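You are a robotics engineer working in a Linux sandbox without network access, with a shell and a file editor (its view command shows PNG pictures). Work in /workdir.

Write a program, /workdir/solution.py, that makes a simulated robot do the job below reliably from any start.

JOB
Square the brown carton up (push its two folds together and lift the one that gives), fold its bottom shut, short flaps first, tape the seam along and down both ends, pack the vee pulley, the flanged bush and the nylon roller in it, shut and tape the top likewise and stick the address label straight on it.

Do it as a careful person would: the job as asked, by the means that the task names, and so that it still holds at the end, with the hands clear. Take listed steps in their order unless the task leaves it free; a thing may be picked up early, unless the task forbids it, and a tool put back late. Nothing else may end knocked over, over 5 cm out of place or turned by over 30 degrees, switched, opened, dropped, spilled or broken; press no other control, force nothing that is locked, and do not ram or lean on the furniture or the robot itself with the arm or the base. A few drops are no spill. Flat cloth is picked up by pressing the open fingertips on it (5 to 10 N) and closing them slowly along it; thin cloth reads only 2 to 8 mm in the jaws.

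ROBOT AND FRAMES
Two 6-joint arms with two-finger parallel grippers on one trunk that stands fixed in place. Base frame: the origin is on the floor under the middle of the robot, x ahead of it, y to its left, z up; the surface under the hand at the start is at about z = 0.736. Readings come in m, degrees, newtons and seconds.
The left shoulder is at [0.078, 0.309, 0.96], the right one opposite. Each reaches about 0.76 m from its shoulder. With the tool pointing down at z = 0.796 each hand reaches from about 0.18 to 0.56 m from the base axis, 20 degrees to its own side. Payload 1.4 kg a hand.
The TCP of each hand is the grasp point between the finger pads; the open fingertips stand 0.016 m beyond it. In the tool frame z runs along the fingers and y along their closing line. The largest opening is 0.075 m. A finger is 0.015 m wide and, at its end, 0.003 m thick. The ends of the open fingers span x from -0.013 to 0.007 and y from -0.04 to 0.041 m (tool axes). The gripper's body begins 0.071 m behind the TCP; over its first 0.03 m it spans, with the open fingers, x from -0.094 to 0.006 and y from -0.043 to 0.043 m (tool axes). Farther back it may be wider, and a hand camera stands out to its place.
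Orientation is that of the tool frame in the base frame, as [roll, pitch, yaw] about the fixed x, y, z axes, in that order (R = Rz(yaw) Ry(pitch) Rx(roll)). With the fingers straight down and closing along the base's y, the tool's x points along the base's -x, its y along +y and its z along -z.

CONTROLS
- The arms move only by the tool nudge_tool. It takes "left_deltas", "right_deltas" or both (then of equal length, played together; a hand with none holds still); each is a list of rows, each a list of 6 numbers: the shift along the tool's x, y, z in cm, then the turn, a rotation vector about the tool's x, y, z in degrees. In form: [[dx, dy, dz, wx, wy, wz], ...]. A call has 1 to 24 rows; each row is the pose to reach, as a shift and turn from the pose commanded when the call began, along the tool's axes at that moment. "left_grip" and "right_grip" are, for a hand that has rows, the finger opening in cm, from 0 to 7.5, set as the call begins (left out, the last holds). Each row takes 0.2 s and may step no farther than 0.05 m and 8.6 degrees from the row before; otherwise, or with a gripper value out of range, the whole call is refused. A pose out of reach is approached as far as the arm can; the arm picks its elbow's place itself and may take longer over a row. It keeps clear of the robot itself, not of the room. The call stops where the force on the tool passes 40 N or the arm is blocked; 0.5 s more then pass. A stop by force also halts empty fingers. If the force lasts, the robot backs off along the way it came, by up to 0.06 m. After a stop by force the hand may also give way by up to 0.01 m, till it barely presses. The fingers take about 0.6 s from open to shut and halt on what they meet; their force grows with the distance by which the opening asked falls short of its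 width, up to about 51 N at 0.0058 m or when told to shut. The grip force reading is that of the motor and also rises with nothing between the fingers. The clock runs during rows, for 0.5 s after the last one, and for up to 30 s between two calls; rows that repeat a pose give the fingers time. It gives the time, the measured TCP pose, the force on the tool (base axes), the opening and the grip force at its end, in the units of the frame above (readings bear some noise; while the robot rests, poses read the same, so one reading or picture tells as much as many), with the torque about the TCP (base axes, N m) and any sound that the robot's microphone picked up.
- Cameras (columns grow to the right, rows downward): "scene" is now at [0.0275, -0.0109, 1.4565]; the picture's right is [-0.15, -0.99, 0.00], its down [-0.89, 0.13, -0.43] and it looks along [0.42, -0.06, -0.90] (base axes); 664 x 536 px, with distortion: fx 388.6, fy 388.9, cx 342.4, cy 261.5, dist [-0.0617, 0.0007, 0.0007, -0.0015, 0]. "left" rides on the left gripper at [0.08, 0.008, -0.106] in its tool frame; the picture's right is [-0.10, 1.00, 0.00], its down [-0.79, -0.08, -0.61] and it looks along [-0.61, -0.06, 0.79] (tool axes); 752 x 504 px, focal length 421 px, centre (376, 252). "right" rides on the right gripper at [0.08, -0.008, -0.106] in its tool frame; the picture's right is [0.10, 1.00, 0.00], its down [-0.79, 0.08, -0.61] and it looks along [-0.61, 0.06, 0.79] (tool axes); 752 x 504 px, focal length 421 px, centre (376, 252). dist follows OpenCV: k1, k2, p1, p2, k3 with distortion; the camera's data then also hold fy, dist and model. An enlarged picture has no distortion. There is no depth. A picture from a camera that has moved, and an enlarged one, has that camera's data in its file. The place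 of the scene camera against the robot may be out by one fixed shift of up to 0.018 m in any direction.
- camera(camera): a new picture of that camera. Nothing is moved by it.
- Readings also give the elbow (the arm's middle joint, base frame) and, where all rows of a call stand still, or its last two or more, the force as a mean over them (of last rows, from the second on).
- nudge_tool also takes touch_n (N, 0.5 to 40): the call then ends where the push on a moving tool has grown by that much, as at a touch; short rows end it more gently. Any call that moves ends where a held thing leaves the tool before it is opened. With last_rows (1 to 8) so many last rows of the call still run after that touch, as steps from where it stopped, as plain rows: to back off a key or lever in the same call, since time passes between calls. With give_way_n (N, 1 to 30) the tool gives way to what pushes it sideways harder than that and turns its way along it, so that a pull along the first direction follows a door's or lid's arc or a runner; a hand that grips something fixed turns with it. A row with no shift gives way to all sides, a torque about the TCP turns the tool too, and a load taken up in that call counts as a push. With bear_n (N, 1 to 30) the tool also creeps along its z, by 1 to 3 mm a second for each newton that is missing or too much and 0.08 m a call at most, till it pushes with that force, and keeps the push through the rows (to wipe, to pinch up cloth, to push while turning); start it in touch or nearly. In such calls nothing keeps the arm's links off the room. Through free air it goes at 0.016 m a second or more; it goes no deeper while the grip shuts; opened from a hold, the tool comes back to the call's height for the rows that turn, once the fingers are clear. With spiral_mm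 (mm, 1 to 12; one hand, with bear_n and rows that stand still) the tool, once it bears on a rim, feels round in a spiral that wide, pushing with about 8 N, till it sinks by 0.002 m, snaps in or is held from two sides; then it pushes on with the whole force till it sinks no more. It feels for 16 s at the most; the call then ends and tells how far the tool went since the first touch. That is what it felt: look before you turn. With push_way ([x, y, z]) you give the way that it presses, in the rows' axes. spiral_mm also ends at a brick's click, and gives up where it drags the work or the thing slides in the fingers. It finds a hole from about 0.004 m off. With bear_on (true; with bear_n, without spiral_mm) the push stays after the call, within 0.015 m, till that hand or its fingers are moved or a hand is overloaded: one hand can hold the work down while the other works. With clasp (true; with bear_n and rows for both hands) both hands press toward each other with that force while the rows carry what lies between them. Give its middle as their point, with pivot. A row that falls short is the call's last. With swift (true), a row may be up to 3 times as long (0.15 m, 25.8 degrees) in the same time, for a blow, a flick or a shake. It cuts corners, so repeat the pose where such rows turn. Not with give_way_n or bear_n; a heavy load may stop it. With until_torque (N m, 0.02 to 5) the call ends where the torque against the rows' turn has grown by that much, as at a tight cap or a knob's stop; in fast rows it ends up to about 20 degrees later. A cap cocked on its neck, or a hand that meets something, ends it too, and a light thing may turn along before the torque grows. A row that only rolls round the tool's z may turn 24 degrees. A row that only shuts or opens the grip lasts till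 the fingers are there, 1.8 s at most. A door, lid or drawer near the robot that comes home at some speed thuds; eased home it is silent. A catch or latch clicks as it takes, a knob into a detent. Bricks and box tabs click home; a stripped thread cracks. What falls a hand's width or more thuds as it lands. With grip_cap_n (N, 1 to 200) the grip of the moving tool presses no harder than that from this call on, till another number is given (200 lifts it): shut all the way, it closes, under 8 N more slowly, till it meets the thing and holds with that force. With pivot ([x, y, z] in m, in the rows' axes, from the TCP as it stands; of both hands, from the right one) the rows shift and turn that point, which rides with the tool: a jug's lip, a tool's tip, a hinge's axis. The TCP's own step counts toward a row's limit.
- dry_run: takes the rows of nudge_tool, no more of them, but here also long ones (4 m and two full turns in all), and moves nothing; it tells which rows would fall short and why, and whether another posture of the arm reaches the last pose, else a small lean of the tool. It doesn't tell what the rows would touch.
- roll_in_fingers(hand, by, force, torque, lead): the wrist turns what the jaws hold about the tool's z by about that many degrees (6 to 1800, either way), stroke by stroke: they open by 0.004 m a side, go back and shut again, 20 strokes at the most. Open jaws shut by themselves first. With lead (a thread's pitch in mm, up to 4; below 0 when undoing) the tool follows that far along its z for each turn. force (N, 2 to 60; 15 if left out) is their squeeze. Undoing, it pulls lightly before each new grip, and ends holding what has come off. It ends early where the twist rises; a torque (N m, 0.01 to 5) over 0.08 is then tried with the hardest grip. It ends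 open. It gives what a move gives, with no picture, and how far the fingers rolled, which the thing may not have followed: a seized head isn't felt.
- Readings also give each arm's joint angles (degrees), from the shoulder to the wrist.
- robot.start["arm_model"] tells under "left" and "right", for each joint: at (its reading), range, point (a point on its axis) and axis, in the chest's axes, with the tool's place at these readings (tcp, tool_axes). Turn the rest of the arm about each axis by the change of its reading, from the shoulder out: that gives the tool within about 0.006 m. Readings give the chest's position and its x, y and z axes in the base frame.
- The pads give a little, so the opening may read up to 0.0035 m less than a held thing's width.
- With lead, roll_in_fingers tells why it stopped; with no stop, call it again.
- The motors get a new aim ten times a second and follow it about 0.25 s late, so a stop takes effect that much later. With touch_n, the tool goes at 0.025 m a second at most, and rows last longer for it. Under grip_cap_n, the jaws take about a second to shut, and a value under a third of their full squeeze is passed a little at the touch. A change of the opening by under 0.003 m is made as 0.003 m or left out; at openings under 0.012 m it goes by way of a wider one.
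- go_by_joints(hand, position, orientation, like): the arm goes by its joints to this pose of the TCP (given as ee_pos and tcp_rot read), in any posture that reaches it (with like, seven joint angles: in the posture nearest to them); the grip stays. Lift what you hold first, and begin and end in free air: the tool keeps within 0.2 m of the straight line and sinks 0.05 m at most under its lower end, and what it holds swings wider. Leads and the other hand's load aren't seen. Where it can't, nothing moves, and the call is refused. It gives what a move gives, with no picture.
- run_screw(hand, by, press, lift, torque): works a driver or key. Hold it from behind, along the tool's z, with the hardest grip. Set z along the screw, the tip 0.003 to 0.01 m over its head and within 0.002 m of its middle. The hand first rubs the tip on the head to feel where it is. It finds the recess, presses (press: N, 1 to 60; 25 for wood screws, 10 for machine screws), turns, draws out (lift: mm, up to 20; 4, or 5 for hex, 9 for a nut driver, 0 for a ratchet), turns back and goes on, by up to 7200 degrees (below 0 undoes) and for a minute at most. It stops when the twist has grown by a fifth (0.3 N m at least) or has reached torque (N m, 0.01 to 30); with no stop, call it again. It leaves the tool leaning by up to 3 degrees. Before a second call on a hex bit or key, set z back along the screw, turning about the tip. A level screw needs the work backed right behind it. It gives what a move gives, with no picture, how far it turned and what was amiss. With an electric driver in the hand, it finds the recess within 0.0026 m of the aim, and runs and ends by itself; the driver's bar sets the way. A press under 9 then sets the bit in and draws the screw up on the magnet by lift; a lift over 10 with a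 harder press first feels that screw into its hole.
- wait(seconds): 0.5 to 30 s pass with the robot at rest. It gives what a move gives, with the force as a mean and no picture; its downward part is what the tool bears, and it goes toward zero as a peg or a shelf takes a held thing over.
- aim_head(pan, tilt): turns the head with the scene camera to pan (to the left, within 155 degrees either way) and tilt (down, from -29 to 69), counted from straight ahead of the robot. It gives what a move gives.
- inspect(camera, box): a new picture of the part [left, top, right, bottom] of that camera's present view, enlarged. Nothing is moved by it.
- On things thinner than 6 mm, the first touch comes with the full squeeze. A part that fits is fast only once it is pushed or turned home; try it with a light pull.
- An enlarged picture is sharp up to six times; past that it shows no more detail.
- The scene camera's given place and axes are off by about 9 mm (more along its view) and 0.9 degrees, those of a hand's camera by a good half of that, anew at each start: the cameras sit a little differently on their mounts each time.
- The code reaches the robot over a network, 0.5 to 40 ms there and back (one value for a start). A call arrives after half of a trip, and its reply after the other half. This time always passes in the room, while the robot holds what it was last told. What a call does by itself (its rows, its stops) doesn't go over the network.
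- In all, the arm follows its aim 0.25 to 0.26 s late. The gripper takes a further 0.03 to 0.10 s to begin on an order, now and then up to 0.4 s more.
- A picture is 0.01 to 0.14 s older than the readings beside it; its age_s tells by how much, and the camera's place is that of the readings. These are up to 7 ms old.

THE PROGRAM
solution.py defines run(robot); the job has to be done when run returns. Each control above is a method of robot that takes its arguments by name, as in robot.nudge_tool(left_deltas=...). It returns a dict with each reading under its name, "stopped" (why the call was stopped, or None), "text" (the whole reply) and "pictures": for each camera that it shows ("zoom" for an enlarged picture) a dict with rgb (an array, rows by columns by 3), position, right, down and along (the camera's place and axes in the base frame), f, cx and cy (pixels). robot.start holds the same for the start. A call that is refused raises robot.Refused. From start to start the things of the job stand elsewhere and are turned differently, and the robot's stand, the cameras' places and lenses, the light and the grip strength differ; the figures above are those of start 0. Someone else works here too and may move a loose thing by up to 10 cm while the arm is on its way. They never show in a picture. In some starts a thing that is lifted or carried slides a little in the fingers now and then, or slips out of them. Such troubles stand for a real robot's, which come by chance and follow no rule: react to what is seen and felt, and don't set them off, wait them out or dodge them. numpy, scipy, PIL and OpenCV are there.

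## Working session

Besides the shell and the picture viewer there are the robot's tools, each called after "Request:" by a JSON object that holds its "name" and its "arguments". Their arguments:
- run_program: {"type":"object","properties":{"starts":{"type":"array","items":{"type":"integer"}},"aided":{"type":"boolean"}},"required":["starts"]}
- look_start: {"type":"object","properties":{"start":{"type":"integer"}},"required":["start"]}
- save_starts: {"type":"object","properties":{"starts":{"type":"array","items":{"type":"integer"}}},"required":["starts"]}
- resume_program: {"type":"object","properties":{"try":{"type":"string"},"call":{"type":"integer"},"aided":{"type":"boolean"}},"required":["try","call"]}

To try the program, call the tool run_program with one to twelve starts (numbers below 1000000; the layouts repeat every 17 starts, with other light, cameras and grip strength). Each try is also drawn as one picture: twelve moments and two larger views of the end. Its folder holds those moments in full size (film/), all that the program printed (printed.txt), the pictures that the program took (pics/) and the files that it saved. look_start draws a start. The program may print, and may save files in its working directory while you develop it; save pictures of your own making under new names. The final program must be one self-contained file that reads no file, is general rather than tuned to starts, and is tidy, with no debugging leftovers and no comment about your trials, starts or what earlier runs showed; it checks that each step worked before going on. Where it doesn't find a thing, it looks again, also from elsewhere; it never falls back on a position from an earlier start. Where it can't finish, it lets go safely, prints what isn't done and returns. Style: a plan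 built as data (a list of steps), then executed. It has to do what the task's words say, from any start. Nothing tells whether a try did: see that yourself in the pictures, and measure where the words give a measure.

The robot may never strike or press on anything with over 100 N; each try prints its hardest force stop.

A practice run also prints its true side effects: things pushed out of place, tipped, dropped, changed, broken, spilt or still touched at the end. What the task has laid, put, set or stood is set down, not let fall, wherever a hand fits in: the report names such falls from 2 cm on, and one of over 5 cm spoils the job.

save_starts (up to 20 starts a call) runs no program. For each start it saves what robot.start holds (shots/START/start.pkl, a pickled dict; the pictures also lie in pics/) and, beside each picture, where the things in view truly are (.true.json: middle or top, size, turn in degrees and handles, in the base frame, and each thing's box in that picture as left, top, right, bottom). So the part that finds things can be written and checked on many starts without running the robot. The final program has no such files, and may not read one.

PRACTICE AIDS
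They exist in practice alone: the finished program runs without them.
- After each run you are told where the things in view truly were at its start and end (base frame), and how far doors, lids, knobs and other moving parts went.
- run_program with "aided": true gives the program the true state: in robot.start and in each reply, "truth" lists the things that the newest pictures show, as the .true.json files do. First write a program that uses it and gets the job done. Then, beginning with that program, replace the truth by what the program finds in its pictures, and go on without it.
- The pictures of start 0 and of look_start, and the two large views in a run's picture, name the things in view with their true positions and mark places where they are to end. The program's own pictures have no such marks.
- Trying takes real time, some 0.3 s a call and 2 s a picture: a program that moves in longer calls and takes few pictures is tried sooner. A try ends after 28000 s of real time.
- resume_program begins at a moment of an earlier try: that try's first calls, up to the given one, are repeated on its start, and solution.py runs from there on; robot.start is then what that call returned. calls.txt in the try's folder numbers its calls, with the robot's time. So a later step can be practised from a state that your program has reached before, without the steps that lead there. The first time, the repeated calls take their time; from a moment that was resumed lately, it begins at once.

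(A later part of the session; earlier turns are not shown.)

```bash
cd /workdir && cat src/flat.py src/pack.py src/plan.py
```

```text
# ---------------------------------------------------------------- squaring the carton up


def fingertip(point, toward, lean, camera, force=(0, 0, 0), weight=0.3):
    """The tip of the shut fingers at a point; they point that many degrees off straight down, and the camera is on the side given."""
    return Goal(point, oriented(frame(toward * sin(lean) - UP * cos(lean), camera), weight), force=force)


def dragged(carton, goal, share):
    centre, axes = blend((carton.centre, carton.axes), (goal.centre, goal.axes), share)
    return carton.but(centre=centre, axes=axes)


def drag(job):
    """Press a fingertip of each hand on the flat carton and slide it toward its place."""
    rig, carton = job.rig, job.carton

    def way(hand):
        spot = [-0.02 - 0.11 * hand.side, 0.004, 0.03]
        points = [c.centre + c.axes @ spot for c in (dragged(carton, job.flat, share) for share in np.linspace(0, 1, 4))]
        pull = 3.5 * unit(points[-1] - points[0] + 1e-6)
        stages = [(points[0] + 0.05 * UP, 0 * UP), (points[0], -4 * UP)] + [(point, pull - 4 * UP) for point in points[1:]]
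        stages += [(points[-1], 0 * UP), (points[-1] + 0.05 * UP, 0 * UP)]
        outward = heading(azimuth(points[1] - hand.arm.point[0]))
        return rig.plan(hand, [fingertip(point, outward, 20, -outward, force, 0.1) for point, force in stages], job.room("carton"), gap=0)

    ways = {hand: way(hand) for hand in rig.hands}
    job.approach(ways, 0)
    rig.follow(legs(ways, 1), step=0.012)
    job.carton = job.flat


def lay_straight(job):
    for _ in range(5):
        job.park()
        carton = job.see_carton(skew=False)
        if max(np.linalg.norm(carton.fold(sign) - job.flat.fold(sign)) for sign in (-1, 1)) < 0.03:
            return
        drag(job)
    raise Failed("the flat carton does not slide")


def fold_goals(job, skew, off, rises, leans, push=0.0, presses=(0, 0)):
    """Both fingertips beside the lying carton's folds, as these lie at that skew. The push runs along the walls that are below."""
    lying = job.carton
    near, wall = lying.fold(-1) * [1, 1, 0] + job.table * UP, lying.u * cos(skew) + UP * sin(skew)
    points = near - off * lying.u, near + (Carton.LONG + off) * lying.u + Carton.SHORT * wall
    forces = max(0, push * cos(skew)) * lying.u, -push * wall
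    return [fingertip(point + rise * UP, lying.u, lean, lying.n, force - press * UP, 0.6)
            for point, rise, lean, force, press in zip(points, rises, leans, forces, presses)]


def fold_ways(job, stages, from_here=False):
    room, goals = job.room("carton", sunk=0.01), zip(*(fold_goals(job, *stage) for stage in stages))
    return {hand: job.rig.plan(hand, its, room, gap=0, seed=hand.q if from_here else None) for hand, its in zip(job.rig.hands, goals)}


def push_folds(job, height):
    """Feel for the table, meet the right fold so high above it, push both folds together and lift the right one."""
    rig, leans = job.rig, (30, -30)

    def heights():
        return np.array([hand.place()[2] - job.table for hand in rig.hands])

    ways = fold_ways(job, [(0, 0.02, (0.045, 0.045), leans), (0, 0.02, (-0.002, -0.002), leans, 0, (2, 2))])
    job.approach(ways, 0)
    rig.follow(legs(ways, 1), step=0.012)
    rises = wanted = heights() + [0, height]
    say("touch", mm(heights()))  #D
    for off in (0.02, 0.014, 0.009, 0.005, 0.002):
        rig.follow(fold_ways(job, [(0, off, rises, leans)], True), step=0.012)
        rises = rises + 0.7 * (wanted - heights())
    stages = (0, 1.5, 0), (0, 4, 0), (8, 4, 1), (8, 14, 1.7), (8, 24, 2.2), (25, 14, 1), (45, 7, 1), (60, 4, 1), (40, 4, 1), (20, 4, 1), (15, 0, 0)
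    pushes = fold_ways(job, [(skew, 0.002, rises, leans, push, (press, 0)) for skew, push, press in stages], True)
    rig.follow(legs(pushes, 0, 2), step=0.006)
    say("seated", mm(heights() - wanted), mm(np.linalg.norm(rig.left.place() - rig.right.place())))  #D
    rig.follow(legs(pushes, 2, 4), step=0.012, rest=2)
    st(job, f"14 N {mm(heights() - wanted)}")  #D
    rig.follow(legs(pushes, 4, 5), step=0.012, rest=2)
    st(job, f"24 N {mm(heights() - wanted)}")  #D
    rig.follow(legs(pushes, 5, 8), step=0.012, rest=10)
    st(job, f"60 {mm(np.linalg.norm(rig.left.place() - rig.right.place()))}")  #D
    gave = np.linalg.norm(rig.right.place() - rig.left.place()) < Carton.LONG + Carton.SHORT - 0.012
    rig.follow({hand: way[8:] if gave else way[[8, 9, 1]] for hand, way in pushes.items()}, step=0.012)
    rig.follow(fold_ways(job, [(15 * gave, 0.025, rises + up, leans) for up in (0.005, 0.05)], True), step=0.012)
    job.carton = job.carton.skewed(25 if gave else Carton.FLAT)
    job.park()


def open_up(job):
    for height in (0.008, 0.0105, 0.0055):
        if job.see_carton(*(job.carton.skewed(skew) for skew in (Carton.FLAT, 25))).skew > 12:
            return
        job.carton = job.carton.skewed(Carton.FLAT)
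        lay_straight(job)
        push_folds(job, height)
    if job.see_carton().skew < 12:
        raise Failed("the fold does not give")


def bend_open(job):
    """Push the half open carton's folds on until it is past square, so that it stays open."""
    rig, start = job.rig, job.carton.skew

    def at(skew, push=0.0, off=0.006, up=0.0):
        foot, lean = np.interp(skew, [45, 90], [0.002, 0.012]), np.interp(skew, [45, 90], [35, 55])
        return skew, off, (foot + up, up - 0.012), (lean, max(0, skew - 90) / 2), push

    stages = [at(start, 0, 0.025, 0.045), at(start, 0, 0.025), at(start, 3)]
    stages += [at(skew, np.interp(skew, [45, 90], [6, 2])) for skew in np.linspace(start, 120, 6)[1:]]
    ways = fold_ways(job, stages + [at(90), at(60), at(50, 0, 0.03), at(50, 0, 0.035, 0.04)])
    job.approach(ways, 0)
    rig.follow(legs(ways, 1, len(stages)), step=0.012)
    st(job, "over", True)  #D
    rig.wait(10)
    rig.follow(legs(ways, len(stages)), step=0.012)
    job.carton = job.carton.skewed(55)
    job.park()
    if job.see_carton(job.carton, job.carton.skewed(start)).skew < 40:
        raise Failed("the carton does not stay open")


def stand_up(job):
    """Take the lying carton by its upper bottom flap and stand it bottom up."""
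    rig, right = job.rig, job.rig.right
    lying = job.carton
    standing = lying.but(centre=job.upright.centre - 0.02 * EY, axes=turn(UP, -8) @ job.upright.axes).resting(job.table)
    start, end = (carton.flap(BACK, 0)[0] - 0.04 * carton.u for carton in (lying, standing))

    def at(share, rise, lean, angle, back=0.0):
        u = unit(lying.u + share * (standing.u - lying.u))
        tool, flap = (frame(cross(UP, u) * cos(a) - UP * sin(a), u) for a in (lean, angle))
        return Goal(start + share * (end - start) + rise * UP - 0.066 * flap[:, 2] - back * tool[:, 2], oriented(tool, 0.4), local=TCP)

    goals = [at(0, 0, 35, 0, 0.05), at(0, 0, 35, 0), at(0, 0, 35, 25), at(0, 0.05, 60, 60), at(0.7, 0.05, 85, 85), at(1, 0.03, 95, 95), at(1, 0, 90, 90)]
    way = rig.plan(right, goals, job.room("carton"), gap=0.03)
    job.approach({right: way}, 0.06)
    rig.follow({right: way[1:2]}, step=0.015)
    rig.follow({right: way[2:3]}, step=0.008, grips={right: 0}, rest=3, grip_cap_n=200)
    st(job, "pinched", True)  #D
    check_pinch(job, [right])
    rig.follow({right: way[3:6]}, step=0.015, swing=5)
    st(job, "turned")  #D
    rig.follow({right: way[6:]}, step=0.01)
    job.carton = standing
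    job.let_go([right])
    job.park()
    job.see_carton()


def set_square(job):
    """Bend the standing carton past square so that it stays square, and put it at the work place."""
    rig, goal = job.rig, job.upright

    def carry(*stages):
        cartons = [goal.but(centre=at + rise * UP, axes=turn(UP, seam), skew=skew) for at, rise, seam, skew in stages]
        rig.follow({h: rig.plan(h, [short_pinch(c, h) for c in cartons], job.room("carton"), seed=h.q) for h in rig.hands}, step=0.015, swing=5)

    carton, seam = job.carton, azimuth(goal.u)
    pinch_shorts(job, rig.hands)
    st(job, "pinched")  #D
    carry((carton.centre, 0.015, azimuth(carton.u), carton.skew + 10), (goal.centre, 0.015, seam - 15, 100), (goal.centre, 0.015, seam - 35, 140))
    st(job, "over", True)  #D
    rig.wait(20)
    carry((goal.centre, 0.015, seam - 15, 110), (goal.centre, -0.004, seam, 90))
    job.carton = goal
    job.let_go(rig.hands)
    job.park()
    if abs(job.see_carton().skew - 90) > 12:
        raise Failed("the carton does not stay square")
# ---------------------------------------------------------------- the parts


def part_goal(part, foot, facing, lean, back=0.0):
    """A hand round a part, facing that azimuth and leaning back by that many degrees."""
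    tool = turn(UP, facing) @ frame([sin(lean), 0, -cos(lean)], -EX)
    return Goal(foot + part.hold * UP - back * tool[:, 2], oriented(tool, 0.8), [(EY, UP, 2.0)], local=Part.PADS)


def way_down(job, hand, name, foot, lean):
    """A way for the open hand down onto a part that stands there."""
    def facing(aside):
        goals = [part_goal(PARTS[name], foot, azimuth(foot - hand.arm.point[0]) + aside, lean, back) for back in (0.08, 0.04, 0)]
        job.rig.plan(hand, goals, job.room(*job.things, sunk=0.02), gap=OPEN, within=6, margin=0.015)
        return job.rig.plan(hand, goals, job.room(name, sunk=0.006), gap=OPEN, tips=True, within=6, margin=0.006)

    return first_that_works(facing, [(aside,) for aside in (0, 20, -20, 40, -40, 60, -60)], f"the {name} is out of reach")


def pick(job, hand, name, lean):
    rig, part = job.rig, job.things[name]
    job.approach({hand: way_down(job, hand, name, part.foot, lean)}, OPEN)
    if np.linalg.norm(job.see_part(name, hand).foot - part.foot) > 0.015:
        raise Failed(f"the {name} has been moved")
    way = way_down(job, hand, name, (part.foot + job.things[name].foot) / 2, lean)
    rig.follow({hand: way}, step=0.015)
    rig.grip(hand, 0, grip_cap_n=40)
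    say("gap", hand.gap)  #D
    if abs(hand.gap - part.width) > 0.005:
        raise Failed(f"the fingers missed the {name}")
    hand.carry(name, [(*Part.PADS, part.radius)])
    hand.lay_down = lambda: put(job, hand, way)
    rig.follow({hand: way[1::-1]}, step=0.02)


def put(job, hand, way):
    """Lower the part along the way, let it go and come back."""
    rig = job.rig
    job.approach({hand: way})
    if hand.gap < 0.01:
        raise Failed(f"the {hand.holds} has slipped out")
    rig.follow({hand: way[1:]}, step=0.015)
    part_note(job, hand.holds)  #D
    rig.grip(hand, min(OPEN, hand.gap + 0.014))
    part_note(job, hand.holds)  #D
    hand.carry()
    rig.follow({hand: way[-2::-1]}, step=0.02)


def elbow_room(job, points):
    """How far points on the table lie outside the room that the work on the carton takes."""
    goal = job.upright
    room = [ball(goal.centre - 0.12 * UP, 0.23), ball(goal.centre - 0.12 * UP - 0.17 * goal.u, 0.14)]
    if job.carton.skew < 20:
        room += [box(c.centre, c.axes, [0.18, 0, 0.123], 0.06) for c in (dragged(job.carton, job.flat, share) for share in (0, 0.5, 1))]
    return Obstacles(room).gaps(points).min(axis=-1)


def free_spots(job, name):
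    """Spots on the table where a part is out of the way and within the left hand's reach, the best first."""
    spots = Chart(job.table, 0.02, (0.6, 0.24), (0.3, 0)).points.reshape(-1, 3)
    others = Obstacles([b for key, thing in job.things.items() if key not in (name, "carton") for b in thing.boxes()])
    reach = np.linalg.norm((spots - job.rig.left.arm.point[0])[:, :2], axis=1)
    inset = np.array([job.inset(spot) for spot in spots])
    merit = np.min([elbow_room(job, spots), others.gaps(spots + 0.015 * UP).min(axis=1) - 0.06, 3 * (inset - 0.04),
                    0.5 - reach, reach - 0.25 - 0.12 * sin(PARTS[name].lean)], axis=0)
    return spots[np.argsort(-np.minimum(merit, 0.005) + 0.02 * inset)[:30]]


def put_aside(job, name):
    """Move a part to a free spot from which it is easily taken again."""
    def at_spot(hand, lean, spot):
        way = way_down(job, hand, name, spot, lean)
        way_down(job, job.rig.left, name, spot, PARTS[name].lean)
        return hand, lean, spot, way

    def by_hand(hand, lean):
        way_down(job, hand, name, job.things[name].foot, lean)
        return first_that_works(at_spot, [(hand, lean, spot) for spot in free_spots(job, name)], "no free spot")

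    choices = [(hand, lean) for hand in job.rig.hands for lean in (30, 45, 10)]
    hand, lean, spot, way = first_that_works(by_hand, choices, f"the {name} is out of reach")
    say("aside", name, hand.name, lean, spot)  #D
    pick(job, hand, name, lean)
    put(job, hand, way)
    job.things[name] = PARTS[name].placed(spot)
    job.park()
    job.see_part(name)


def make_room(job):
    """Move the parts out of the carton's way, the nearest first."""
    for name in sorted(PARTS, key=lambda name: np.linalg.norm(job.things[name].foot - job.rig.left.arm.point[0])):
        if elbow_room(job, job.see_part(name).foot) < -0.01:
            put_aside(job, name)


def packed(job, name):
    """Look for a part, and tell whether it stands in the carton."""
    along, across, _ = (job.see_part(name).foot - job.carton.centre) @ job.carton.axes
    return abs(along) < Carton.LONG / 2 and abs(across) < Carton.SHORT / 2


def pack(job, name, along):
    """Stand a part on the carton's floor, so far along the seam from the middle."""
    hand, carton, part = job.rig.left, carton_ready(job), PARTS[name]
    if not packed(job, name):
        try:
            way_down(job, hand, name, job.things[name].foot, part.lean)
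        except Failed:
            put_aside(job, name)
        pick(job, hand, name, part.lean)
        floor = carton.centre - (Carton.TALL / 2 - 0.005) * UP
        stages = [(along - 0.025, 0.2), (along - 0.02, 0.14), (along - 0.008, 0.08), (along, 0.04), (along, 0)]
        goals = [part_goal(part, floor + at * carton.u + height * UP, azimuth(carton.u), part.lean) for at, height in stages]
        put(job, hand, job.rig.plan(hand, goals, job.room("carton", sunk=0.02), gap=part.width))
        job.things[name] = part.placed(floor + along * carton.u)
        job.park()
        job.see_carton()
        if not packed(job, name):
            raise Failed(f"the {name} is not in the carton")
    del job.things[name]
# ---------------------------------------------------------------- the plan

ATTEMPTS = 3
PLAN = [
    ("learn where cameras and fingers are", calibrate),
    ("find the things", find_things),
    ("make room for the carton", make_room),
    ("push the carton's folds together and lift one", open_up),
    ("bend the carton open", bend_open),
    ("stand it bottom up", stand_up),
    ("set it square", set_square),
    ("lay the tape gun ready", ready_gun),
    ("fold the bottom's short flaps", fold_shorts),
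    ("fold the bottom's first long flap", crease_long, FRONT),
    ("fold the bottom's second long flap", crease_long, BACK),
    ("tape the bottom", tape_seam),
    ("tip the carton on its end", tip_over, 0),
    ("tip it on its bottom", tip_over, -1),
    ("open the top wide", spread_flap),
    ("pack the vee pulley", pack, "vee pulley", 0.068),
    ("pack the flanged bush", pack, "flanged bush", 0.012),
    ("pack the nylon roller", pack, "nylon roller", -0.044),
    ("fold the top's short flaps", fold_shorts),
    ("fold the top's first long flap", crease_long, FRONT),
    ("fold the top's second long flap", crease_long, BACK),
    ("tape the top", tape_seam),
    ("put the tape gun back", return_gun),
    ("stick the label on", stick_label),
    ("make sure that the label is straight", check_label),
]


def attempt(job, action, *details):
    """Do something; gives what went wrong, if anything did."""
    try:
        action(job, *details)
    except (Failed, job.robot.Refused) as trouble:
        fail_note(job, trouble)  #D
        return trouble
    return None


def run(robot):
    robot, job, first = begin(robot)  #D
    job = Job(robot)  #F
    for index, (what, *step) in enumerate(PLAN):
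        if index < first: continue  #D
        if step_note(job, index, what): return  #D
        for count in range(ATTEMPTS):
            job.retrying = count > 0
            trouble = attempt(job, *step)
            if trouble is None:
                break
            if attempt(job, Job.back_off):
                attempt(job, Job.back_off)
        else:
            print(f"Could not {what}: {trouble}.")  #D
            print(f"Could not {what}: {trouble}. Also not done: {', '.join(later[0] for later in PLAN[index + 1:]) or 'nothing'}.")  #F
            return
    step_note(job, len(PLAN), "end")  #D
```

```bash
cd /workdir && cat src/flaps.py src/tape.py
```

```text
# ---------------------------------------------------------------- flaps


def pinch_goal(carton, side, along, lean, angle=None, back=0.0, camera=1, force=(0, 0, 0), radius=0.06):
    """The fingers round a flap's free edge, leaning along its crease by that many degrees."""
    hinge, axes = carton.flap(side, angle)
    tool = axes @ frame([-cos(lean), 0, sin(lean)], [0, 0, -camera])
    return Goal(hinge + axes @ [radius, 0, along] - back * tool[:, 2], oriented(tool, 1.0), local=TCP, force=force)


def short_side(hand):
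    """A hand's short flap, where along its crease the hand works, and how it leans."""
    return (LEFT, 0.035, -5) if hand.side > 0 else (RIGHT, 0.018, -22)


def short_pinch(carton, hand, **options):
    return pinch_goal(carton, *short_side(hand), camera=-1, **options)


def check_pinch(job, hands):
    if min(hand.gap for hand in hands) < 0.001:
        raise Failed("the fingers missed the flap")


def pinch_shorts(job, hands):
    """Take hold of the short flaps, each with the hand on its side."""
    rig = job.rig
    ways = {h: rig.plan(h, [short_pinch(job.carton, h, back=back) for back in (0.06, 0.0)], job.room("carton"), gap=OPEN) for h in hands}
    job.approach(ways, OPEN)
    rig.follow(legs(ways, 1), step=0.015)
    rig.follow(legs(ways, 1), grips=dict.fromkeys(hands, 0), grip_cap_n=200)
    check_pinch(job, hands)


def push_goal(carton, hand, angle, inward=1, push=0.0, off=0.0, up=0.0):
    """One finger of the open hand against the short flap on its side, to push it in (1) or out (-1)."""
    side, along, lean = short_side(hand)
    hinge, upright = carton.flap(side, 0)
    axes = carton.flap(side, angle)[1]
    tool = upright @ frame([-cos(lean), 0, sin(lean)], EZ)
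    finger = [-0.003, 0.04 * inward * np.sign(tool[:, 1] @ upright[:, 1]), 0.015]
    below_edge = carton.flap(side, inward * max(inward * angle, 20))[1][:, 0] * np.interp(angle, [90, 135], [0.018, 0.03])
    point = hinge + axes @ [carton.FLAP, -0.002 * inward, along] - below_edge + upright @ [up, -off * inward, 0]
    return Goal(point, oriented(tool, 0.6), local=finger, force=push * (inward * axes[:, 1] - 0.25 * UP))


def push_short(job, hand, end, force):
    """Push a short flap round to that angle, while the other hand holds the opposite one."""
    rig, anchor, carton, side = job.rig, job.rig.other(hand), job.carton, short_side(hand)[0]
    start = carton.flaps[side]
    inward = np.sign(end - start)
    goals = [push_goal(carton, hand, start, inward, off=0.022, up=up) for up in (0.055, 0)] + [push_goal(carton, hand, start, inward)]
    for angle in np.arange(end, start, -20 * inward)[::-1]:
        goals.append(push_goal(carton, hand, angle, inward, force * np.interp(abs(angle - start), [0, 20], [0.5, 1])))
    way = rig.plan(hand, goals, job.room("carton"), gap=OPEN)
    job.approach({hand: way}, OPEN)
    brace = [anchor.pushing(anchor.aim, -0.7 * goal.force * [1, 1, 0] - UP) for goal in goals]
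    rig.follow({hand: way[1:], anchor: brace[1:-1] + [anchor.aim]}, step=0.012)
    job.carton = carton.folded({side: end})
    st(job, "pushed")  #D


def spread_flap(job):
    """Bend the near short flap outward, which makes room for the hand."""
    carton_ready(job)
    pinch_shorts(job, [job.rig.right])
    push_short(job, job.rig.left, -100, 4)
    job.rig.wait(8)
    job.let_go(job.rig.hands, rise=0.09)
    job.carton = job.carton.folded({LEFT: -60})
    job.park()
    if job.see_carton(flaps=[LEFT]).flaps[LEFT] > -35:
        raise Failed("the flap does not stay open")


def tuck_short(job, hand):
    """Push a short flap in and clamp it to its wall, bent well past shut."""
    rig, (side, along, _) = job.rig, short_side(hand)
    push_short(job, hand, 130, 5)
    hinge, upright = job.carton.flap(side, 0)
    clamp = Goal(hinge + upright @ [-0.034, 0.014, along], push_goal(job.carton, hand, 0).along, force=-4.5 * UP)
    rig.follow({hand: rig.plan(hand, [clamp], job.room("carton"), seed=hand.q)}, step=0.004, grips={hand: 0.024}, grip_cap_n=20, rest=4)
    st(job, "clamped", True)  #D


def fold_shorts(job):
    left, right = job.rig.hands
    carton_ready(job)
    pinch_shorts(job, [right])
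    tuck_short(job, left)
    job.let_go([right])
    tuck_short(job, right)
    job.rig.wait(12)
    job.let_go([left, right], 0.055, 0.13)
    job.carton = job.carton.folded({LEFT: 85, RIGHT: 85})
    job.park()
    job.see_carton()


def hold_shorts(job):
    """Keep both short flaps down with the open fingers of the right hand. Gives the hand's way out."""
    rig, right, carton = job.rig, job.rig.right, job.carton
    tool = carton.axes @ frame([0, -sin(8), -cos(8)], -EY)
    stages = (0.11, 0), (0.03, 0), (-0.014, 2)
    goals = [Goal(carton.rim + carton.axes @ [0, -0.042, height], oriented(tool, 0.6), force=-press * UP) for height, press in stages]
    way = rig.plan(right, goals, job.room("carton"), gap=OPEN)
    job.approach({right: way}, OPEN)
    rig.follow({right: way[1:]}, step=0.015)
    st(job, "holding", True)  #D
    return rig.shifted(right, *np.array([[0, 0.005, 0.03], [0, 0.03, 0.08], [0.06, 0.03, 0.14]]) @ carton.axes.T)


def closing_arc(carton, side, along):
    """Places and forces for a fingertip that comes down on a half shut long flap and presses it flat."""
    def at(angle):
        hinge, axes = carton.flap(side, angle)
        return hinge + axes @ [0.053, -0.003, 0] + along * carton.u

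    start = carton.flaps[side]
    return [(at(start) + 0.05 * UP, 0 * UP)] + [(at(start + share * (90 - start)), -10 * share * UP) for share in (0, 0.4, 0.7, 1)]


def hold_front(job, clear_of=()):
    """Press the front long flap flat with the right hand. Gives the hand's way out."""
    rig, right, carton = job.rig, job.rig.right, job.carton
    goals = [fingertip(point, carton.w, 35, -carton.w, force) for point, force in closing_arc(carton, FRONT, 0.075)]
    way = rig.plan(right, goals, job.room("carton") + list(clear_of), gap=0)
    job.approach({right: way}, 0)
    rig.follow({right: way[1:]}, step=0.012)
    st(job, "front down", True)  #D
    return way[-2::-1]


def crease_long(job, side):
    """Take a long flap by its near end and roll it almost shut, while the right hand keeps down what is in its way."""
    def camera_clears_stand(carton):
        return (carton.wall(side)[0] - 0.226 * carton.u)[0] > 0.213

    rig, (left, right), carton = job.rig, job.rig.hands, carton_ready(job, camera_clears_stand)
    sign, start = 1 if side == BACK else -1, carton.flaps[side]

    def at(angle, press=0.0, back=0.0):
        return pinch_goal(carton, side, -0.091 * sign, 72 * sign, angle, back, sign, -press * UP, 0.044 + back)

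    goals = [at(start, back=0.04), at(start), at(start, 4), at(15, 5), at(32, 6), at(50, 7), at(65, 8), at(77, 8), at(65, 3), at(45), at(45, back=0.04)]
    way = rig.plan(left, goals, job.room("carton"), gap=0.02, margin=0.018)
    job.approach({left: way}, 0.05)
    rig.follow({left: way[1:2]}, step=0.015)
    rig.grip(left, 0, grip_cap_n=200)
    st(job, "pinched")  #D
    check_pinch(job, [left])
    out = hold_shorts(job) if side == FRONT else hold_front(job)
    job.carton = carton.folded({side: max(start, 20)})
    rig.follow({left: way[2:5]}, step=0.012, swing=5)
    st(job, "32", True)  #D
    if side == FRONT:
        rig.follow({right: out}, step=0.02)
    rig.follow({left: way[5:8]}, step=0.012, swing=5)
    st(job, "80", True)  #D
    rig.wait(10)
    rig.follow({left: way[8:10]}, step=0.012, swing=5)
    if side == BACK:
        rig.follow({right: out}, step=0.015)
    rig.grip(left, 0.03)
    rig.follow({left: way[10:]}, step=0.015)
    job.carton = carton.folded({side: 45})
    job.park()
    if job.see_carton().flaps[side] < 30:
        raise Failed("the long flap does not stay bent")


def hold_longs(job):
    """Press the long flaps shut one after the other, and leave the left hand's fingers astride the seam."""
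    rig, (left, right), carton = job.rig, job.rig.hands, job.carton
    arc = closing_arc(carton, BACK, -0.045)
    goals = [fingertip(point - 0.022 * carton.w, carton.u, 24, -carton.u, force, 0.6) for point, force in arc + [(arc[-1][0], -19 * UP)]]
    way = rig.plan(left, goals, job.room("carton"), gap=0.04)
    hold_front(job, [b for q in way[:2] for b in left.balls(q, 0.025)])
    job.approach({left: way}, 0.04)
    rig.follow({left: way[1:-1]}, step=0.012)
    st(job, "both down", True)  #D
    rig.follow({left: way[-1:], right: rig.shifted(right, 0.005 * UP, 0.05 * (UP - carton.w + carton.u))}, step=0.012)
    job.carton = carton.folded(dict.fromkeys(range(4), 90))
    job.park(right)
    st(job, "shut", True)  #D
# ---------------------------------------------------------------- the tape gun

# The roller's way over the carton, in legs. Each entry: along the seam and above the rim (m), how far the
# surface there faces from up toward the far end and how far the gun leans (degrees), push and pull (N).
TAPE_WAY = {
    "start": [(0.135, -0.04, 90, -15, 0, 0)],
    "far end": [(0.105, -0.05, 90, -15, 0, 0), (0.105, -0.05, 90, -15, 6, 2), (0.105, -0.002, 90, -15, 5, 2.5),
                (0.105, 0.012, 90, -15, 1.5, 2.5), (0.1, 0.002, 0, -15, 0, 1), (0.095, 0, 0, -15, 6, 1), (0.07, 0, 0, -10, 7, 2),
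                (0.05, 0, 0, -12, 7, 1.5)],
    "seam": [(0, 0, 0, 5, 7, 1.5), (-0.05, 0, 0, 25, 7, 1.5), (-0.095, 0, 0, 40, 6, 1), (-0.125, 0, 0, 46, 2, 1), (-0.115, -0.012, -90, 52, 0, 1)],
    "near end": [(-0.112, -0.012, -90, 54, 0, 1), (-0.105, -0.012, -90, 54, 0, 1), (-0.105, -0.012, -90, 54, 7, 1),
                 (-0.105, -0.056, -90, 52, 7, 1.5)],
    "cut": [(-0.105, -0.056, -90, pitch, 6, 1) for pitch in (42, 38, 34, 28, 20)],
}

# The tool's axes in those of the gun: for turning it on the table, and for taping.
TO_TURN, TO_TAPE = frame([sin(30), 0, -cos(30)], -EX), frame(-UP, EX)


def in_hand(point, hold=TO_TAPE):
    return (point - Gun.GRIP) @ hold


def handle_goal(gun, hold, height):
    return Goal(gun.at(Gun.GRIP) + height * UP, oriented(gun.axes @ hold, 1.0), local=TCP)


def take_gun(job, hold):
    rig, hand, gun = job.rig, job.rig.right, job.see_gun()
    way = rig.plan(hand, [handle_goal(gun, hold, height) for height in (0.08, 0.04, 0.0)], job.room("gun"), gap=OPEN)
    job.approach({hand: way}, OPEN)
    rig.follow({hand: way[1:]}, step=0.02)
    rig.grip(hand, 0, grip_cap_n=200)
    if abs(hand.gap - Gun.HANDLE) > 0.006:
        raise Failed("the fingers missed the gun's handle")
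    hand.carry("gun", [(*in_hand(point, hold), radius) for point, radius in Gun.BALLS], Gun.WEIGHT, in_hand(Gun.MASS, hold))
    hand.lay_down = lambda: lay_gun(job, gun, hold)
    rig.follow({hand: rig.shifted(hand, 0.02 * UP)}, step=0.015)
    gun_note(job, "taken", hold)  #D


def lay_gun(job, gun, hold):
    rig, hand = job.rig, job.rig.right
    if hand.place()[2] > job.table + 0.08:
        job.approach({hand: rig.plan(hand, [handle_goal(gun, hold, 0.08)], job.room())})
    rig.follow({hand: rig.plan(hand, [handle_goal(gun, hold, 0.02)], job.room(sunk=0.03), seed=hand.q)}, step=0.02, swing=6)
    hand.carry()
    way = rig.plan(hand, [handle_goal(gun, hold, height) for height in (0.0, 0.08)], job.room("gun"), seed=hand.q)
    rig.follow({hand: way[:1]}, step=0.01)
    gun_note(job, "laid", hold)  #D
    rig.grip(hand, OPEN)
    rig.follow({hand: way[1:]}, step=0.02)
    job.things["gun"] = gun


def ready_place(job):
    """Where the gun is to lie so that the wrist can take it for taping."""
    shoulder = job.rig.right.arm.point[0] * [1, 1, 0] + job.table * UP
    others = Obstacles(job.things["leaflet"].boxes() + [ball(job.upright.centre + 0.15 * (job.upright.u - UP), 0.12)])

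    def place(bearing, reach):
        axes = turn(UP, bearing + 80)
        return Gun(shoulder + reach * heading(bearing) - axes @ (Gun.GRIP * [1, 1, 0]), axes)

    def cost(gun):
        points = gun.at([Gun.ROLL, Gun.ROLLER, Gun.GRIP])
        room = min(others.gaps(points).min() - 0.09, min(map(job.inset, points)) - 0.04, 0)
        return np.linalg.norm(gun.foot - job.gun_home.foot) - 5 * room

    return min((place(bearing, reach) for bearing in range(-60, -20, 3) for reach in np.arange(0.36, 0.47, 0.02)), key=cost)


def bring_gun(job, goal):
    def off():
        job.park()
        gun = job.see_gun()
        return np.any(np.array(apart((gun.foot, gun.axes), (goal.foot, goal.axes))) > [0.025, 9])

    if off():
        take_gun(job, TO_TURN)
        lay_gun(job, goal, TO_TURN)
        if off():
            raise Failed("the gun does not lie as it should")


def ready_gun(job):
    bring_gun(job, ready_place(job))


def return_gun(job):
    bring_gun(job, job.gun_home)


def roller_goal(carton, along, height, facing, pitch, push, pull):
    normal, ahead = carton.axes @ [sin(facing), 0, cos(facing)], carton.axes @ [-cos(facing), 0, sin(facing)]
    tool = carton.axes @ frame(EY, [sin(pitch), 0, -cos(pitch)])
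    point = carton.rim + carton.axes @ [along, 0, height] + (Gun.ROLLER_RADIUS + Carton.BOARD / 2) * normal
    return Goal(point, [(EZ, tool[:, 2], 1.5), (EX, tool[:, 0], 0.5)], local=in_hand(Gun.ROLLER), force=pull * ahead - push * normal)


def hold_aside(job, way):
    """Move the left hand from the seam to a corner of the carton, out of the gun's way."""
    rig, (left, right), carton = job.rig, job.rig.hands, job.carton
    goals = [fingertip(carton.rim + carton.axes @ [-0.06, 0.06, height], -carton.w, 45, -carton.u, -press * UP)
             for height, press in ((0.03, 0), (0.004, 0), (0.002, 16))]
    aside = rig.plan(left, goals, job.room("carton") + [b for q in way for b in right.balls(q, 0.02)], gap=0)
    rig.follow({left: rig.shifted(left, 0.005 * UP, 0.03 * UP)}, step=0.015)
    rig.follow({left: aside[:1]}, grips={left: 0})
    rig.follow({left: aside[1:]}, step=0.012)


def held_gun(hand, shift=(0, 0), tilt=(0, 0)):
    """The gun in the hand, shifted along x and y and tilted about the tool's y and z."""
    p, R = hand.arm.fk(hand.q)
    axes = R @ tilted([0, *tilt]) @ TO_TAPE.T
    return Gun(p + [*shift, 0] - axes @ Gun.GRIP, axes)


def hub_shown(gun, view, colours):
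    """The share of the gun's hub that is red in the picture."""
    hub = view.outline(gun.hulls()[1:]) > 0
    return colours.red[hub].sum() / (hub.sum() + 1)


def roller_drift(job):
    """How far beside the seam the roller is: as the head sees the gun or, if its hub is hidden, as the joints tell."""
    right, carton = job.rig.right, job.carton
    view, colours, _ = job.eyes.sight(right.place(), 0.4)
    fit = Fit((view, colours.red & (colours.light > -2), colours.wood | colours.brown))
    gun = fit.best(lambda x: held_gun(right, x[:2], x[2:]), [0.008, 0.008, 2, 2])
    drift_note(job, fit, gun, hub_shown(gun, view, colours))  #D
    return ((gun if hub_shown(gun, view, colours) > 0.5 else held_gun(right)).at(Gun.ROLLER) - carton.rim) @ carton.w


def run_gun(job):
    """Hold the long flaps shut and run the gun up the far end, along the seam and down the near end, then tip it to cut."""
    rig, (left, right) = job.rig, job.rig.hands
    ready_gun(job)
    carton_ready(job)
    hold_longs(job)
    carton = job.see_carton()
    take_gun(job, TO_TAPE)
    rig.follow({right: rig.shifted(right, 0.05 * UP, 0.13 * UP)}, step=0.02)
    names, goals = zip(*[(name, roller_goal(carton, *stage)) for name, leg in TAPE_WAY.items() for stage in leg])
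    way, steer = rig.plan(right, goals, job.room("carton")), np.zeros(3)
    stages = {name: np.flatnonzero(np.array(names) == name) for name in TAPE_WAY}
    job.approach({right: way})
    gun_note(job, "ready", TO_TAPE)  #D
    if hub_shown(held_gun(right), *job.eyes.sight(hand=right)[:2]) < 0.7:
        raise Failed("the gun has slipped in the fingers")

    def roll(*stages):
        rig.follow({right: [right.arm.beside(way[stage], steer) for stage in stages],
                    left: [left.pushing(held, -0.6 * goals[stage].force * [1, 1, 0]) for stage in stages]}, step=0.008, swing=3)
        gun_note(job, names[stages[-1]], TO_TAPE)  #D

    held, rig.heard = left.aim, ""
    for name in ("far end", "seam", "near end"):
        if name == "seam":
            hold_aside(job, way[stages[name][0]:])
            held = left.aim
        steer -= roller_drift(job) * carton.w
        roll(*stages[name])
    for stage in stages["cut"]:
        if not rig.heard.endswith("snap"):
            roll(stage)
    rig.follow({right: rig.shifted(right, -0.02 * carton.u, 0.11 * UP - 0.035 * carton.u), left: [held]}, step=0.015)
    rig.follow({left: rig.shifted(left, 0.005 * UP, 0.05 * UP + 0.03 * carton.w)}, step=0.015)
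    job.park(left)
    lay_gun(job, ready_place(job), TO_TAPE)
    job.park()


def tape_contrast(carton, view, colours, line):
    """How much more orange than the board beside them these points are, which lie along the seam and above the rim."""
    points = carton.rim + np.array([[[along, across, height] for across in np.linspace(-0.06, 0.06, 31)] for along, height in line]) @ carton.axes.T
    warmth = view.sample(points, blur(colours.warmth, 2))
    return np.median(warmth[:, 11:20], axis=1) - np.maximum(np.median(warmth[:, :5], axis=1), np.median(warmth[:, -5:], axis=1))


def taped(job, line, hand=None):
    """Whether the head or a hand sees tape all along that line."""
    view, colours, _ = job.eyes.sight(job.carton.rim, 0.4, hand)
    tape_note(job, view, line, tape_contrast(job.carton, view, colours, line))  #D
    return np.all(tape_contrast(job.carton, view, colours, line) > 0.06)


def tape_seam(job):
    run_gun(job)
    carton, right = job.see_carton(), job.rig.right
    near, far = ([(end * (Carton.LONG / 2 + Carton.BOARD), -depth) for depth in (0.016, 0.031, 0.046)] for end in (-1, 1))
    whole = taped(job, near + [(along, 0) for along in np.linspace(-0.09, 0.09, 8)])
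    job.show(right, carton.centre + Carton.LONG / 2 * carton.u, carton.axes @ [0.1, -0.1, 0.1])
    whole &= taped(job, far, right)
    job.park()
    if not whole:
        raise Failed("the tape does not run all the way")
```

```bash
cd /workdir && cat src/things.py src/turn.py src/label.py
```

```text
# ---------------------------------------------------------------- the things

FRONT, RIGHT, BACK, LEFT = range(4)


class Carton:
    """The carton's place and state.

    Its axes run along the seam (u), across it (w) and toward the end that is
    being worked on (n). `skew` is the angle between the front and the left
    wall. `flaps` holds the angles of the four flaps at that end and of the
    four at the other: 0 is open, 90 shut.
    """

    LONG, SHORT, TALL, FLAP, BOARD = 0.21, 0.15, 0.096, 0.075, 0.0035
    FLAT = 2.0

    def __init__(self, centre, axes, skew=90.0, flaps=np.zeros(8)):
        self.centre, self.axes, self.skew, self.flaps = np.array(centre, float), axes, skew, np.array(flaps, float)
        self.u, self.w, self.n = axes.T
        self.rim = self.centre + self.TALL / 2 * self.n
        self.across = self.u * cos(skew) + self.w * sin(skew)

    def but(self, **changes):
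        return Carton(**{"centre": self.centre, "axes": self.axes, "skew": self.skew, "flaps": self.flaps, **changes})

    def moved(self, change):
        """The carton shifted along x and y and turned about the upright."""
        return self.but(centre=self.centre + [*change[:2], 0], axes=turn(UP, change[2]) @ self.axes)

    def skewed(self, skew):
        """The carton at another skew, with its front wall where it is."""
        return self.but(centre=self.centre + self.fold(-1) - self.but(skew=skew).fold(-1), skew=skew)

    def folded(self, angles):
        """The carton with the flaps that are named at these angles."""
        return self.but(flaps=[angles.get(index, angle) for index, angle in enumerate(self.flaps)])

    def other_end(self):
        """The same carton, described from its other end."""
        return self.but(axes=self.axes * [-1, 1, -1], skew=180 - self.skew, flaps=self.flaps[[4, 7, 6, 5, 0, 3, 2, 1]])

    def resting(self, height):
        return self.but(centre=self.centre + (height - np.vstack(self.hulls())[:, 2].min()) * UP)

    def wall(self, side):
        """A wall's middle, its inward normal and half its length."""
        sign = 1 if side in (FRONT, LEFT) else -1
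        if side in (FRONT, BACK):
            span, inward, length = self.SHORT * self.across, self.w, self.LONG
        else:
            span, inward, length = self.LONG * self.u, cross(self.across, self.n), self.SHORT
        return self.centre - sign * (span + self.BOARD * inward) / 2, sign * inward, length / 2

    def fold(self, sign):
        """The middle of the left (-1) or right (1) of the two edges along which the carton folds flat."""
        return self.centre + sign * (self.LONG * self.u + self.SHORT * self.across) / 2

    def flap(self, index, angle=None):
        """The middle of a flap's crease and the flap's axes: to its free edge, to its inside, along the crease."""
        middle, inward, _ = self.wall(index % 4)
        out = self.n if index < 4 else -self.n
        angle = self.flaps[index] if angle is None else angle
        axes = [out * cos(angle) + inward * sin(angle), inward * cos(angle) - out * sin(angle), cross(out, inward)]
        return middle + out * (self.TALL / 2 - 0.004 * (index % 2)), np.transpose(axes)

    def boxes(self):
        out = []
        for side in range(4):
            middle, _, half = self.wall(side)
            out.append(box(middle, self.flap(side, 0)[1], [self.TALL / 2, self.BOARD / 2, half]))
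            for hinge, axes in (self.flap(side), self.flap(side + 4)):
                out.append(box(hinge + self.FLAP / 2 * axes[:, 0], axes, [self.FLAP / 2, self.BOARD / 2, half]))
        return out

    def hulls(self):
        panels = [corners(*panel) for panel in self.boxes()]
        return [np.vstack(panels[::3])] + panels[1::3] + panels[2::3]


class Thing:
    """A rigid thing with its own origin and axes. Where it stands on the table, its origin lies on the table."""

    def __init__(self, foot, axes=np.eye(3)):
        self.foot, self.axes = np.array(foot, float), axes

    def at(self, points):
        return self.foot + np.asarray(points) @ self.axes.T

    def placed(self, foot, axes=np.eye(3)):
        thing = copy.copy(self)
        thing.foot, thing.axes = np.array(foot, float), axes
        return thing

    def moved(self, change):
        """The thing shifted along x and y and, if there is a third number, turned by it."""
        return self.placed(self.foot + [*change[:2], 0], turn(UP, sum(change[2:])) @ self.axes)


class Leaflet(Thing):
    """The leaflet on its stand; x runs back from the middle of its lower edge."""

    def hulls(self):
        return [self.at([[x, y, z] for x, z in ((0, 0), (0.15, 0.265)) for y in (-0.21, 0.21)])]

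    def boxes(self):
        board = box(self.at([0.075, 0, 0.132]), self.axes @ turn(EY, 29.5), [0.004, 0.21, 0.155])
        return [board, box(self.at([0.15, 0, 0.08]), self.axes, [0.05, 0.21, 0.08])]


class Label(Thing):
    """The address label on its feeder; x runs from the label's free end into the feeder."""

    LENGTH, WIDTH, HEIGHT = 0.1, 0.062, 0.075

    def sheet(self):
        return box(self.at(self.HEIGHT * UP), self.axes, [self.LENGTH / 2, self.WIDTH / 2, 0])

    def feeder(self):
        return box(self.at([0.033, 0, self.HEIGHT / 2]), self.axes, [0.059, 0.06, self.HEIGHT / 2])

    def hulls(self):
        return [corners(*self.sheet())]

    def boxes(self):
        return [self.sheet(), self.feeder()]


class Part(Thing):
    """One of the things to pack: a stack of (radius, top), the radius of its bore and its colour.

    It is gripped `hold` above its foot by a hand that leans back by `lean`, as its place in the carton asks.
    """

    PADS = np.array([-0.003, 0, 0.006])

    def __init__(self, stack, bore, colour, hold, lean):
        super().__init__(np.zeros(3))
        self.stack, self.colour, self.hold, self.lean = stack, colour, hold, lean
        self.radius, self.height = stack[0][0], stack[-1][1]
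        body = next((radius, top) for radius, top in stack if top > hold)
        self.width, self.circles = 2 * body[0], [body, (bore, self.height)]

    def hulls(self):
        return [self.at(drum(0, radius, top)) for radius, top in self.stack]

    def boxes(self):
        return [box(self.at(self.height / 2 * UP), self.axes, [0.3 * self.radius, 0.3 * self.radius, 0], 0.7 * self.radius)]

    def spotted(self, view, colours, near, reach):
        """The likeliest place of the part within reach of a point that is level with its foot, and how likely it is, up to 1."""
        chart = Chart(near[2], 0.001, *(near[:2, None] + [reach + 0.03, -reach - 0.03]))
        circles = [roundness(view.sample(chart.points + top * UP, colours.light), radius / chart.step) for radius, top in self.circles]
        coloured = blur(view.sample(chart.points + self.height * UP, getattr(colours, self.colour).astype(np.float32)), 10)
        _, score, _, at = cv2.minMaxLoc((np.mean(circles, axis=0) + np.min(circles, axis=0)) / 2 * np.minimum(3 * coloured, 1))
        return self.placed(chart.point(at)), score


PARTS = {
    "vee pulley": Part([(0.027, 0.018), (0.013, 0.028)], 0.0055, "grey", 0.014, 45),
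    "flanged bush": Part([(0.023, 0.005), (0.016, 0.03)], 0.011, "brown", 0.021, 12),
    "nylon roller": Part([(0.022, 0.032)], 0.007, "grey", 0.021, 8),
}


class Gun(Thing):
    """The tape gun as it lies on its side; x runs to its nose."""

    GRIP = np.array([-0.05, -0.018, 0.023])
    ROLL = np.array([0.033, 0.010, 0.029])
    ROLLER = np.array([0.141, -0.050, 0.029])
    MASS = np.array([0.021, -0.005, 0.027])
    WEIGHT, ROLLER_RADIUS, HANDLE = 4.3, 0.012, 0.022
    BALLS = [(point, 0.032) for point in ROLL + 0.026 * RING[::4]] + [((x, -0.018, 0.029), 0.019) for x in (-0.08, -0.11, -0.14)]
    BALLS += [(ROLLER, 0.03), ((ROLL + 2 * ROLLER) / 3, 0.03)]

    def hulls(self):
        """Its red parts: the handle and the face of the hub."""
        handle = corners([-0.091, -0.018, 0.029], np.eye(3), [0.062, self.HANDLE / 2, 0.016])
        return [self.at(handle), self.at(self.ROLL + 0.024 * UP + 0.0375 * RING)]

    def boxes(self):
        return [ball(self.at(point), radius) for point, radius in self.BALLS]
# ---------------------------------------------------------------- moving the whole carton


def seam_of(carton):
    """The azimuth along the carton's long walls, however it is rolled."""
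    return azimuth(cross(carton.w, UP))


def carried(job, carton, place, seam, roll, share=1.0, clear=0.0):
    """The carton on its way to a place and heading, while it rolls away from the robot by so many degrees."""
    axes = turn(UP, share * wrap(seam - seam_of(carton))) @ turn(carton.w, share * roll) @ carton.axes
    return carton.but(centre=carton.centre + share * (place - carton.centre), axes=axes).resting(job.table + clear)


def clasp_ways(job, carton, place, seam, roll):
    """Ways for both hands to clasp the carton by its long walls, at spots from which it hangs as it is to end, to carry it and let it go."""
    upward = (-heading(seam_of(carton)) if roll else UP) @ carton.axes
    spot = upward * [0.042, 0, 0.034 if roll else 0.02] + 0.003 * abs(upward[0]) * EZ
    pitches, lift = ((20, 95), 0.025) if roll else ((65, 65), 0.012)

    def at(hand, share, clear, squeeze, out=0.0):
        moved, pitch = carried(job, carton, place, seam, roll, share, clear), np.interp(share, [0, 1], pitches)
        ahead, inward = heading(seam_of(moved)) * cos(pitch) - UP * sin(pitch), -hand.side * moved.w
        tool = frame(ahead * cos(38) + inward * sin(38), cross(moved.w, ahead))
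        return Goal(moved.centre + moved.axes @ spot - (Carton.SHORT / 2 + 0.003 + out) * inward, oriented(tool, 0.3), force=squeeze * inward)

    stages = [(0, 0, 0, 0.035), (0, 0, 0), (0, 0, 7)] + [(share, lift, 7) for share in np.linspace(0, 1, 5)]
    stages += [(1, -0.004, 7), (1, 0, 0), (1, 0.005, 0, 0.035)]
    slack = [15 if roll else 30] * 4 + [30] * 7
    return {h: job.rig.plan(h, [at(h, *stage) for stage in stages], job.room("carton"), gap=0, within=slack, margin=0.016) for h in job.rig.hands}


def clasp(job, place, seam, roll=0):
    rig, carton = job.rig, job.carton
    ways = clasp_ways(job, carton, place, seam, roll)
    job.approach(ways, 0)
    rig.follow(legs(ways, 1, 3), step=0.01)
    st(job, "clasped")  #D
    rig.follow(legs(ways, 3, 9), step=0.015, swing=4)
    st(job, "down", True)  #D
    rig.follow(legs(ways, 9), step=0.01)
    job.carton = carried(job, carton, place, seam, roll)
    job.park()
    return see_rolled(job) if roll else job.see_carton(job.carton, carton)


def carton_ready(job, suits=lambda carton: True):
    """Look at the carton and, if it has strayed or does not suit, put it at the work place, turned until it suits with room to spare."""
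    goal = next(turned for turned in (job.upright.moved([0, 0, -angle]) for angle in range(90)) if suits(turned.moved([-0.01, 0, 0])))
    job.park()
    carton = job.see_carton()
    strayed = max(np.linalg.norm((carton.centre - goal.centre)[:2]) / 0.025, abs(wrap(seam_of(carton) - seam_of(goal))) / 9)
    if strayed > (0.4 if job.retrying else 1) or not suits(carton):
        clasp(job, goal.centre, seam_of(goal))
    return job.carton


def see_rolled(job):
    """Find the carton that is being turned over. Its outline is much the same however it is rolled, so the tape has to tell."""
    ends = [(end * Carton.LONG / 2, -depth) for end in (-1, 1) for depth in np.r_[0.01:0.051:0.01, 0.08:0.161:0.02]]
    line = np.array(ends + [(along, 0) for along in np.linspace(-0.09, 0.09, 8)])

    def likeness(carton, view, colours):
        sights = (view.place - carton.rim) @ carton.axes[:, ::2] - line
        seen = np.where(line[:, 1] < 0, sights[:, 0] * line[:, 0], sights[:, 1]) > 0
        tape, due = tape_contrast(carton, view, colours, line[seen]) > 0.12, line[seen, 1] > -0.06
        say("likeness", brief(carton), tape.astype(int), due.astype(int))  #D
        return tape[due].mean() - tape[~due].mean()

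    carton = job.carton.but(skew=90.0)
    roll = np.degrees(np.arccos(np.clip(carton.n[2], -1, 1)))
    return job.see_carton(*(carried(job, carton, carton.centre, seam_of(carton), angle - roll) for angle in (0, 90, 180)), judge=likeness)


def turning_place(job):
    """A place and heading at which both hands have room to roll the carton."""
    def tried(place, seam):
        standing = carried(job, job.carton, place, seam, 0)
        feet = np.vstack(standing.hulls())
        if min(map(job.inset, feet)) < 0.005 or Obstacles(job.room("carton", sunk=1)).gaps(feet).min() < 0.025:
            raise Failed("no room")
        clasp_ways(job, standing, place, seam, 90)
        return place, seam

    shifts = sorted((np.array([x, y, 0]) for x in (0, 0.025, 0.05, -0.025) for y in (0, -0.03, 0.03, -0.06)), key=np.linalg.norm)
    return first_that_works(tried, [(job.upright.centre + shift, seam) for shift in shifts for seam in (-20, -8)], "there is no room to turn the carton")


def tip_over(job, facing):
    """Roll the carton a quarter turn, after which its taped end faces sideways (0) or down (-1)."""
    job.park()
    if see_rolled(job).n[2] > facing + 0.5:
        end = (job.upright.centre, seam_of(job.upright)) if facing else turning_place(job)
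        try:
            clasp_ways(job, job.carton, *end, 90)
        except Failed:
            clasp(job, *turning_place(job))
        clasp(job, *end, 90)
    if job.carton.n[2] > facing + 0.5:
        raise Failed("the carton has not tipped")
    if facing:
        job.carton = job.carton.other_end()
# ---------------------------------------------------------------- the label

PEEL = (-0.05, 0.015), (0, 0), (-0.01, 0.02), (-0.03, 0.05), (-0.05, 0.11)
LAY = (0, 0.11), (0.02, 0.06), (0.008, 0.035), (0.002, 0.012), (0.002, 0.018), (-0.03, 0.018), (-0.06, 0.06)


def label_way(job, label, aside, tilt, stages, gap, room):
    """The left hand's way at a label's near edge, with one finger above the other.

    The fingers point `aside` of the label's length and down by `tilt`. Each stage is a shift along the label and a height.
    """
    along, ahead = label.axes[:, 0], turn(UP, aside) @ label.axes[:, 0]
    edge, tool = label.at([-Label.LENGTH / 2, 0, Label.HEIGHT]), frame(ahead * cos(tilt) - UP * sin(tilt), cross(UP, ahead))
    goals = [Goal(edge + forward * along + height * UP, oriented(tool, 1.0), local=TCP) for forward, height in stages]
    return job.rig.plan(job.rig.left, goals, room, gap=gap, within=[15, 3, 6, 8] + [15] * (len(stages) - 4), margin=0.012)


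def label_on(carton):
    """The label as it is to lie: along the seam, on the middle of a long flap."""
    return Label(carton.rim + 0.035 * carton.w + (Carton.BOARD / 2 - Label.HEIGHT) * UP, carton.axes)


def peel_way(job, carton):
    """How far aside the fingers are to point and their way to peel the label off, with the carton standing as given."""
    def ways(aside):
        label_way(job, label_on(carton), aside, 30, LAY, 0, job.room("carton"))
        return aside, label_way(job, job.things["label"], aside, 15, PEEL, 0.03, job.room("label", "carton") + carton.boxes())

    return first_that_works(ways, [(0,), (-15,), (15,), (-30,), (30,)], "the label is out of reach")


def clear_feeder(job):
    """Move the carton, if it keeps the hand from the label."""
    def shifted(*shift):
        peel_way(job, job.carton.moved([*shift, 0]))
        return np.array([*shift, 0])

    job.park()
    job.see_carton()
    job.see_label()
    shift = first_that_works(shifted, [(0, 0), (0, -0.03), (-0.01, -0.06), (-0.02, -0.09)], "the label is out of reach")
    say("label shift", shift)  #D
    if shift.any():
        clasp(job, job.carton.centre + shift - 0.015 * EY, seam_of(job.carton))


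def take_label(job, way):
    rig, left = job.rig, job.rig.left
    job.approach({left: way}, 0.03)
    rig.follow({left: way[1:2]}, step=0.01)
    rig.grip(left, 0, grip_cap_n=200)
    rig.follow({left: way[2:]}, step=0.007)
    down = left.arm.fk(left.q)[1].T @ -UP
    left.carry(None, [(*(0.04 * EZ + 0.005 * down), 0.04), (*(0.075 * EZ + 0.02 * down), 0.04)])


def check_label_held(job):
    """Look for the white of the label before the left hand's fingers."""
    ahead = job.rig.left.place(0.06 * EZ) - 0.012 * UP
    view, colours, _ = job.eyes.sight(ahead, 0.3)
    say("label held", colours.white[view.behind([ball(ahead, 0.04)])].mean())  #D
    if colours.white[view.behind([ball(ahead, 0.04)])].mean() < 0.04:
        raise Failed("the label is not in the fingers")


def stick_label(job):
    """Lay the label on the carton and dab it down with the other hand."""
    clear_feeder(job)
    rig, (left, right), carton, stuck = job.rig, job.rig.hands, job.carton, label_on(job.carton)
    aside, peel = peel_way(job, carton)
    say("aside", aside)  #D
    way = label_way(job, stuck, aside, 30, LAY, 0, job.room("carton"))
    spots = [(0.025, 0)] + [(along, across) for along in (0, -0.035, 0.035) for across in (-0.015, 0.015)]
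    goals = [fingertip(stuck.at([*spot, Label.HEIGHT + height]), carton.w, 20, -carton.w, -press * UP, 0.4)
             for spot in spots for height, press in ((0.03, 0), (0.002, 0), (0.002, 4), (0.002, 0), (0.03, 0))]
    dabs = rig.plan(right, goals, job.room("carton"), gap=0)
    take_label(job, peel)
    job.approach({left: way})
    check_label_held(job)
    rig.follow({left: way[1:4]}, step=0.008)
    left.carry()
    st(job, "laid", True, 0.3)  #D
    job.approach({right: dabs}, 0)
    rig.follow({right: dabs[1:3]}, step=0.012)
    rig.follow({left: way[4:5]}, grips={left: 0.013}, rest=2)
    rig.follow({left: way[5:]}, step=0.007)
    job.park(left)
    rig.follow({right: dabs[3:]}, step=0.012)


def check_label(job):
    job.park()
    wanted = label_on(job.see_carton())
    view, colours, arms = job.eyes.sight(job.carton.rim, 0.3)
    fit = Fit((view, solid(colours.white), ~arms))
    label = fit.best(wanted.moved, [0.01, 0.01, 5])
    label_note(job); say("seen", np.round(fit.agreement(label), 2), np.round(apart((label.foot, label.axes), (wanted.foot, wanted.axes)), 3))  #D
    if fit.agreement(label)[0] < 0.6 or apart((label.foot, label.axes), (wanted.foot, wanted.axes))[1] > 8:
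        raise Failed("the label does not lie straight on the carton")
```

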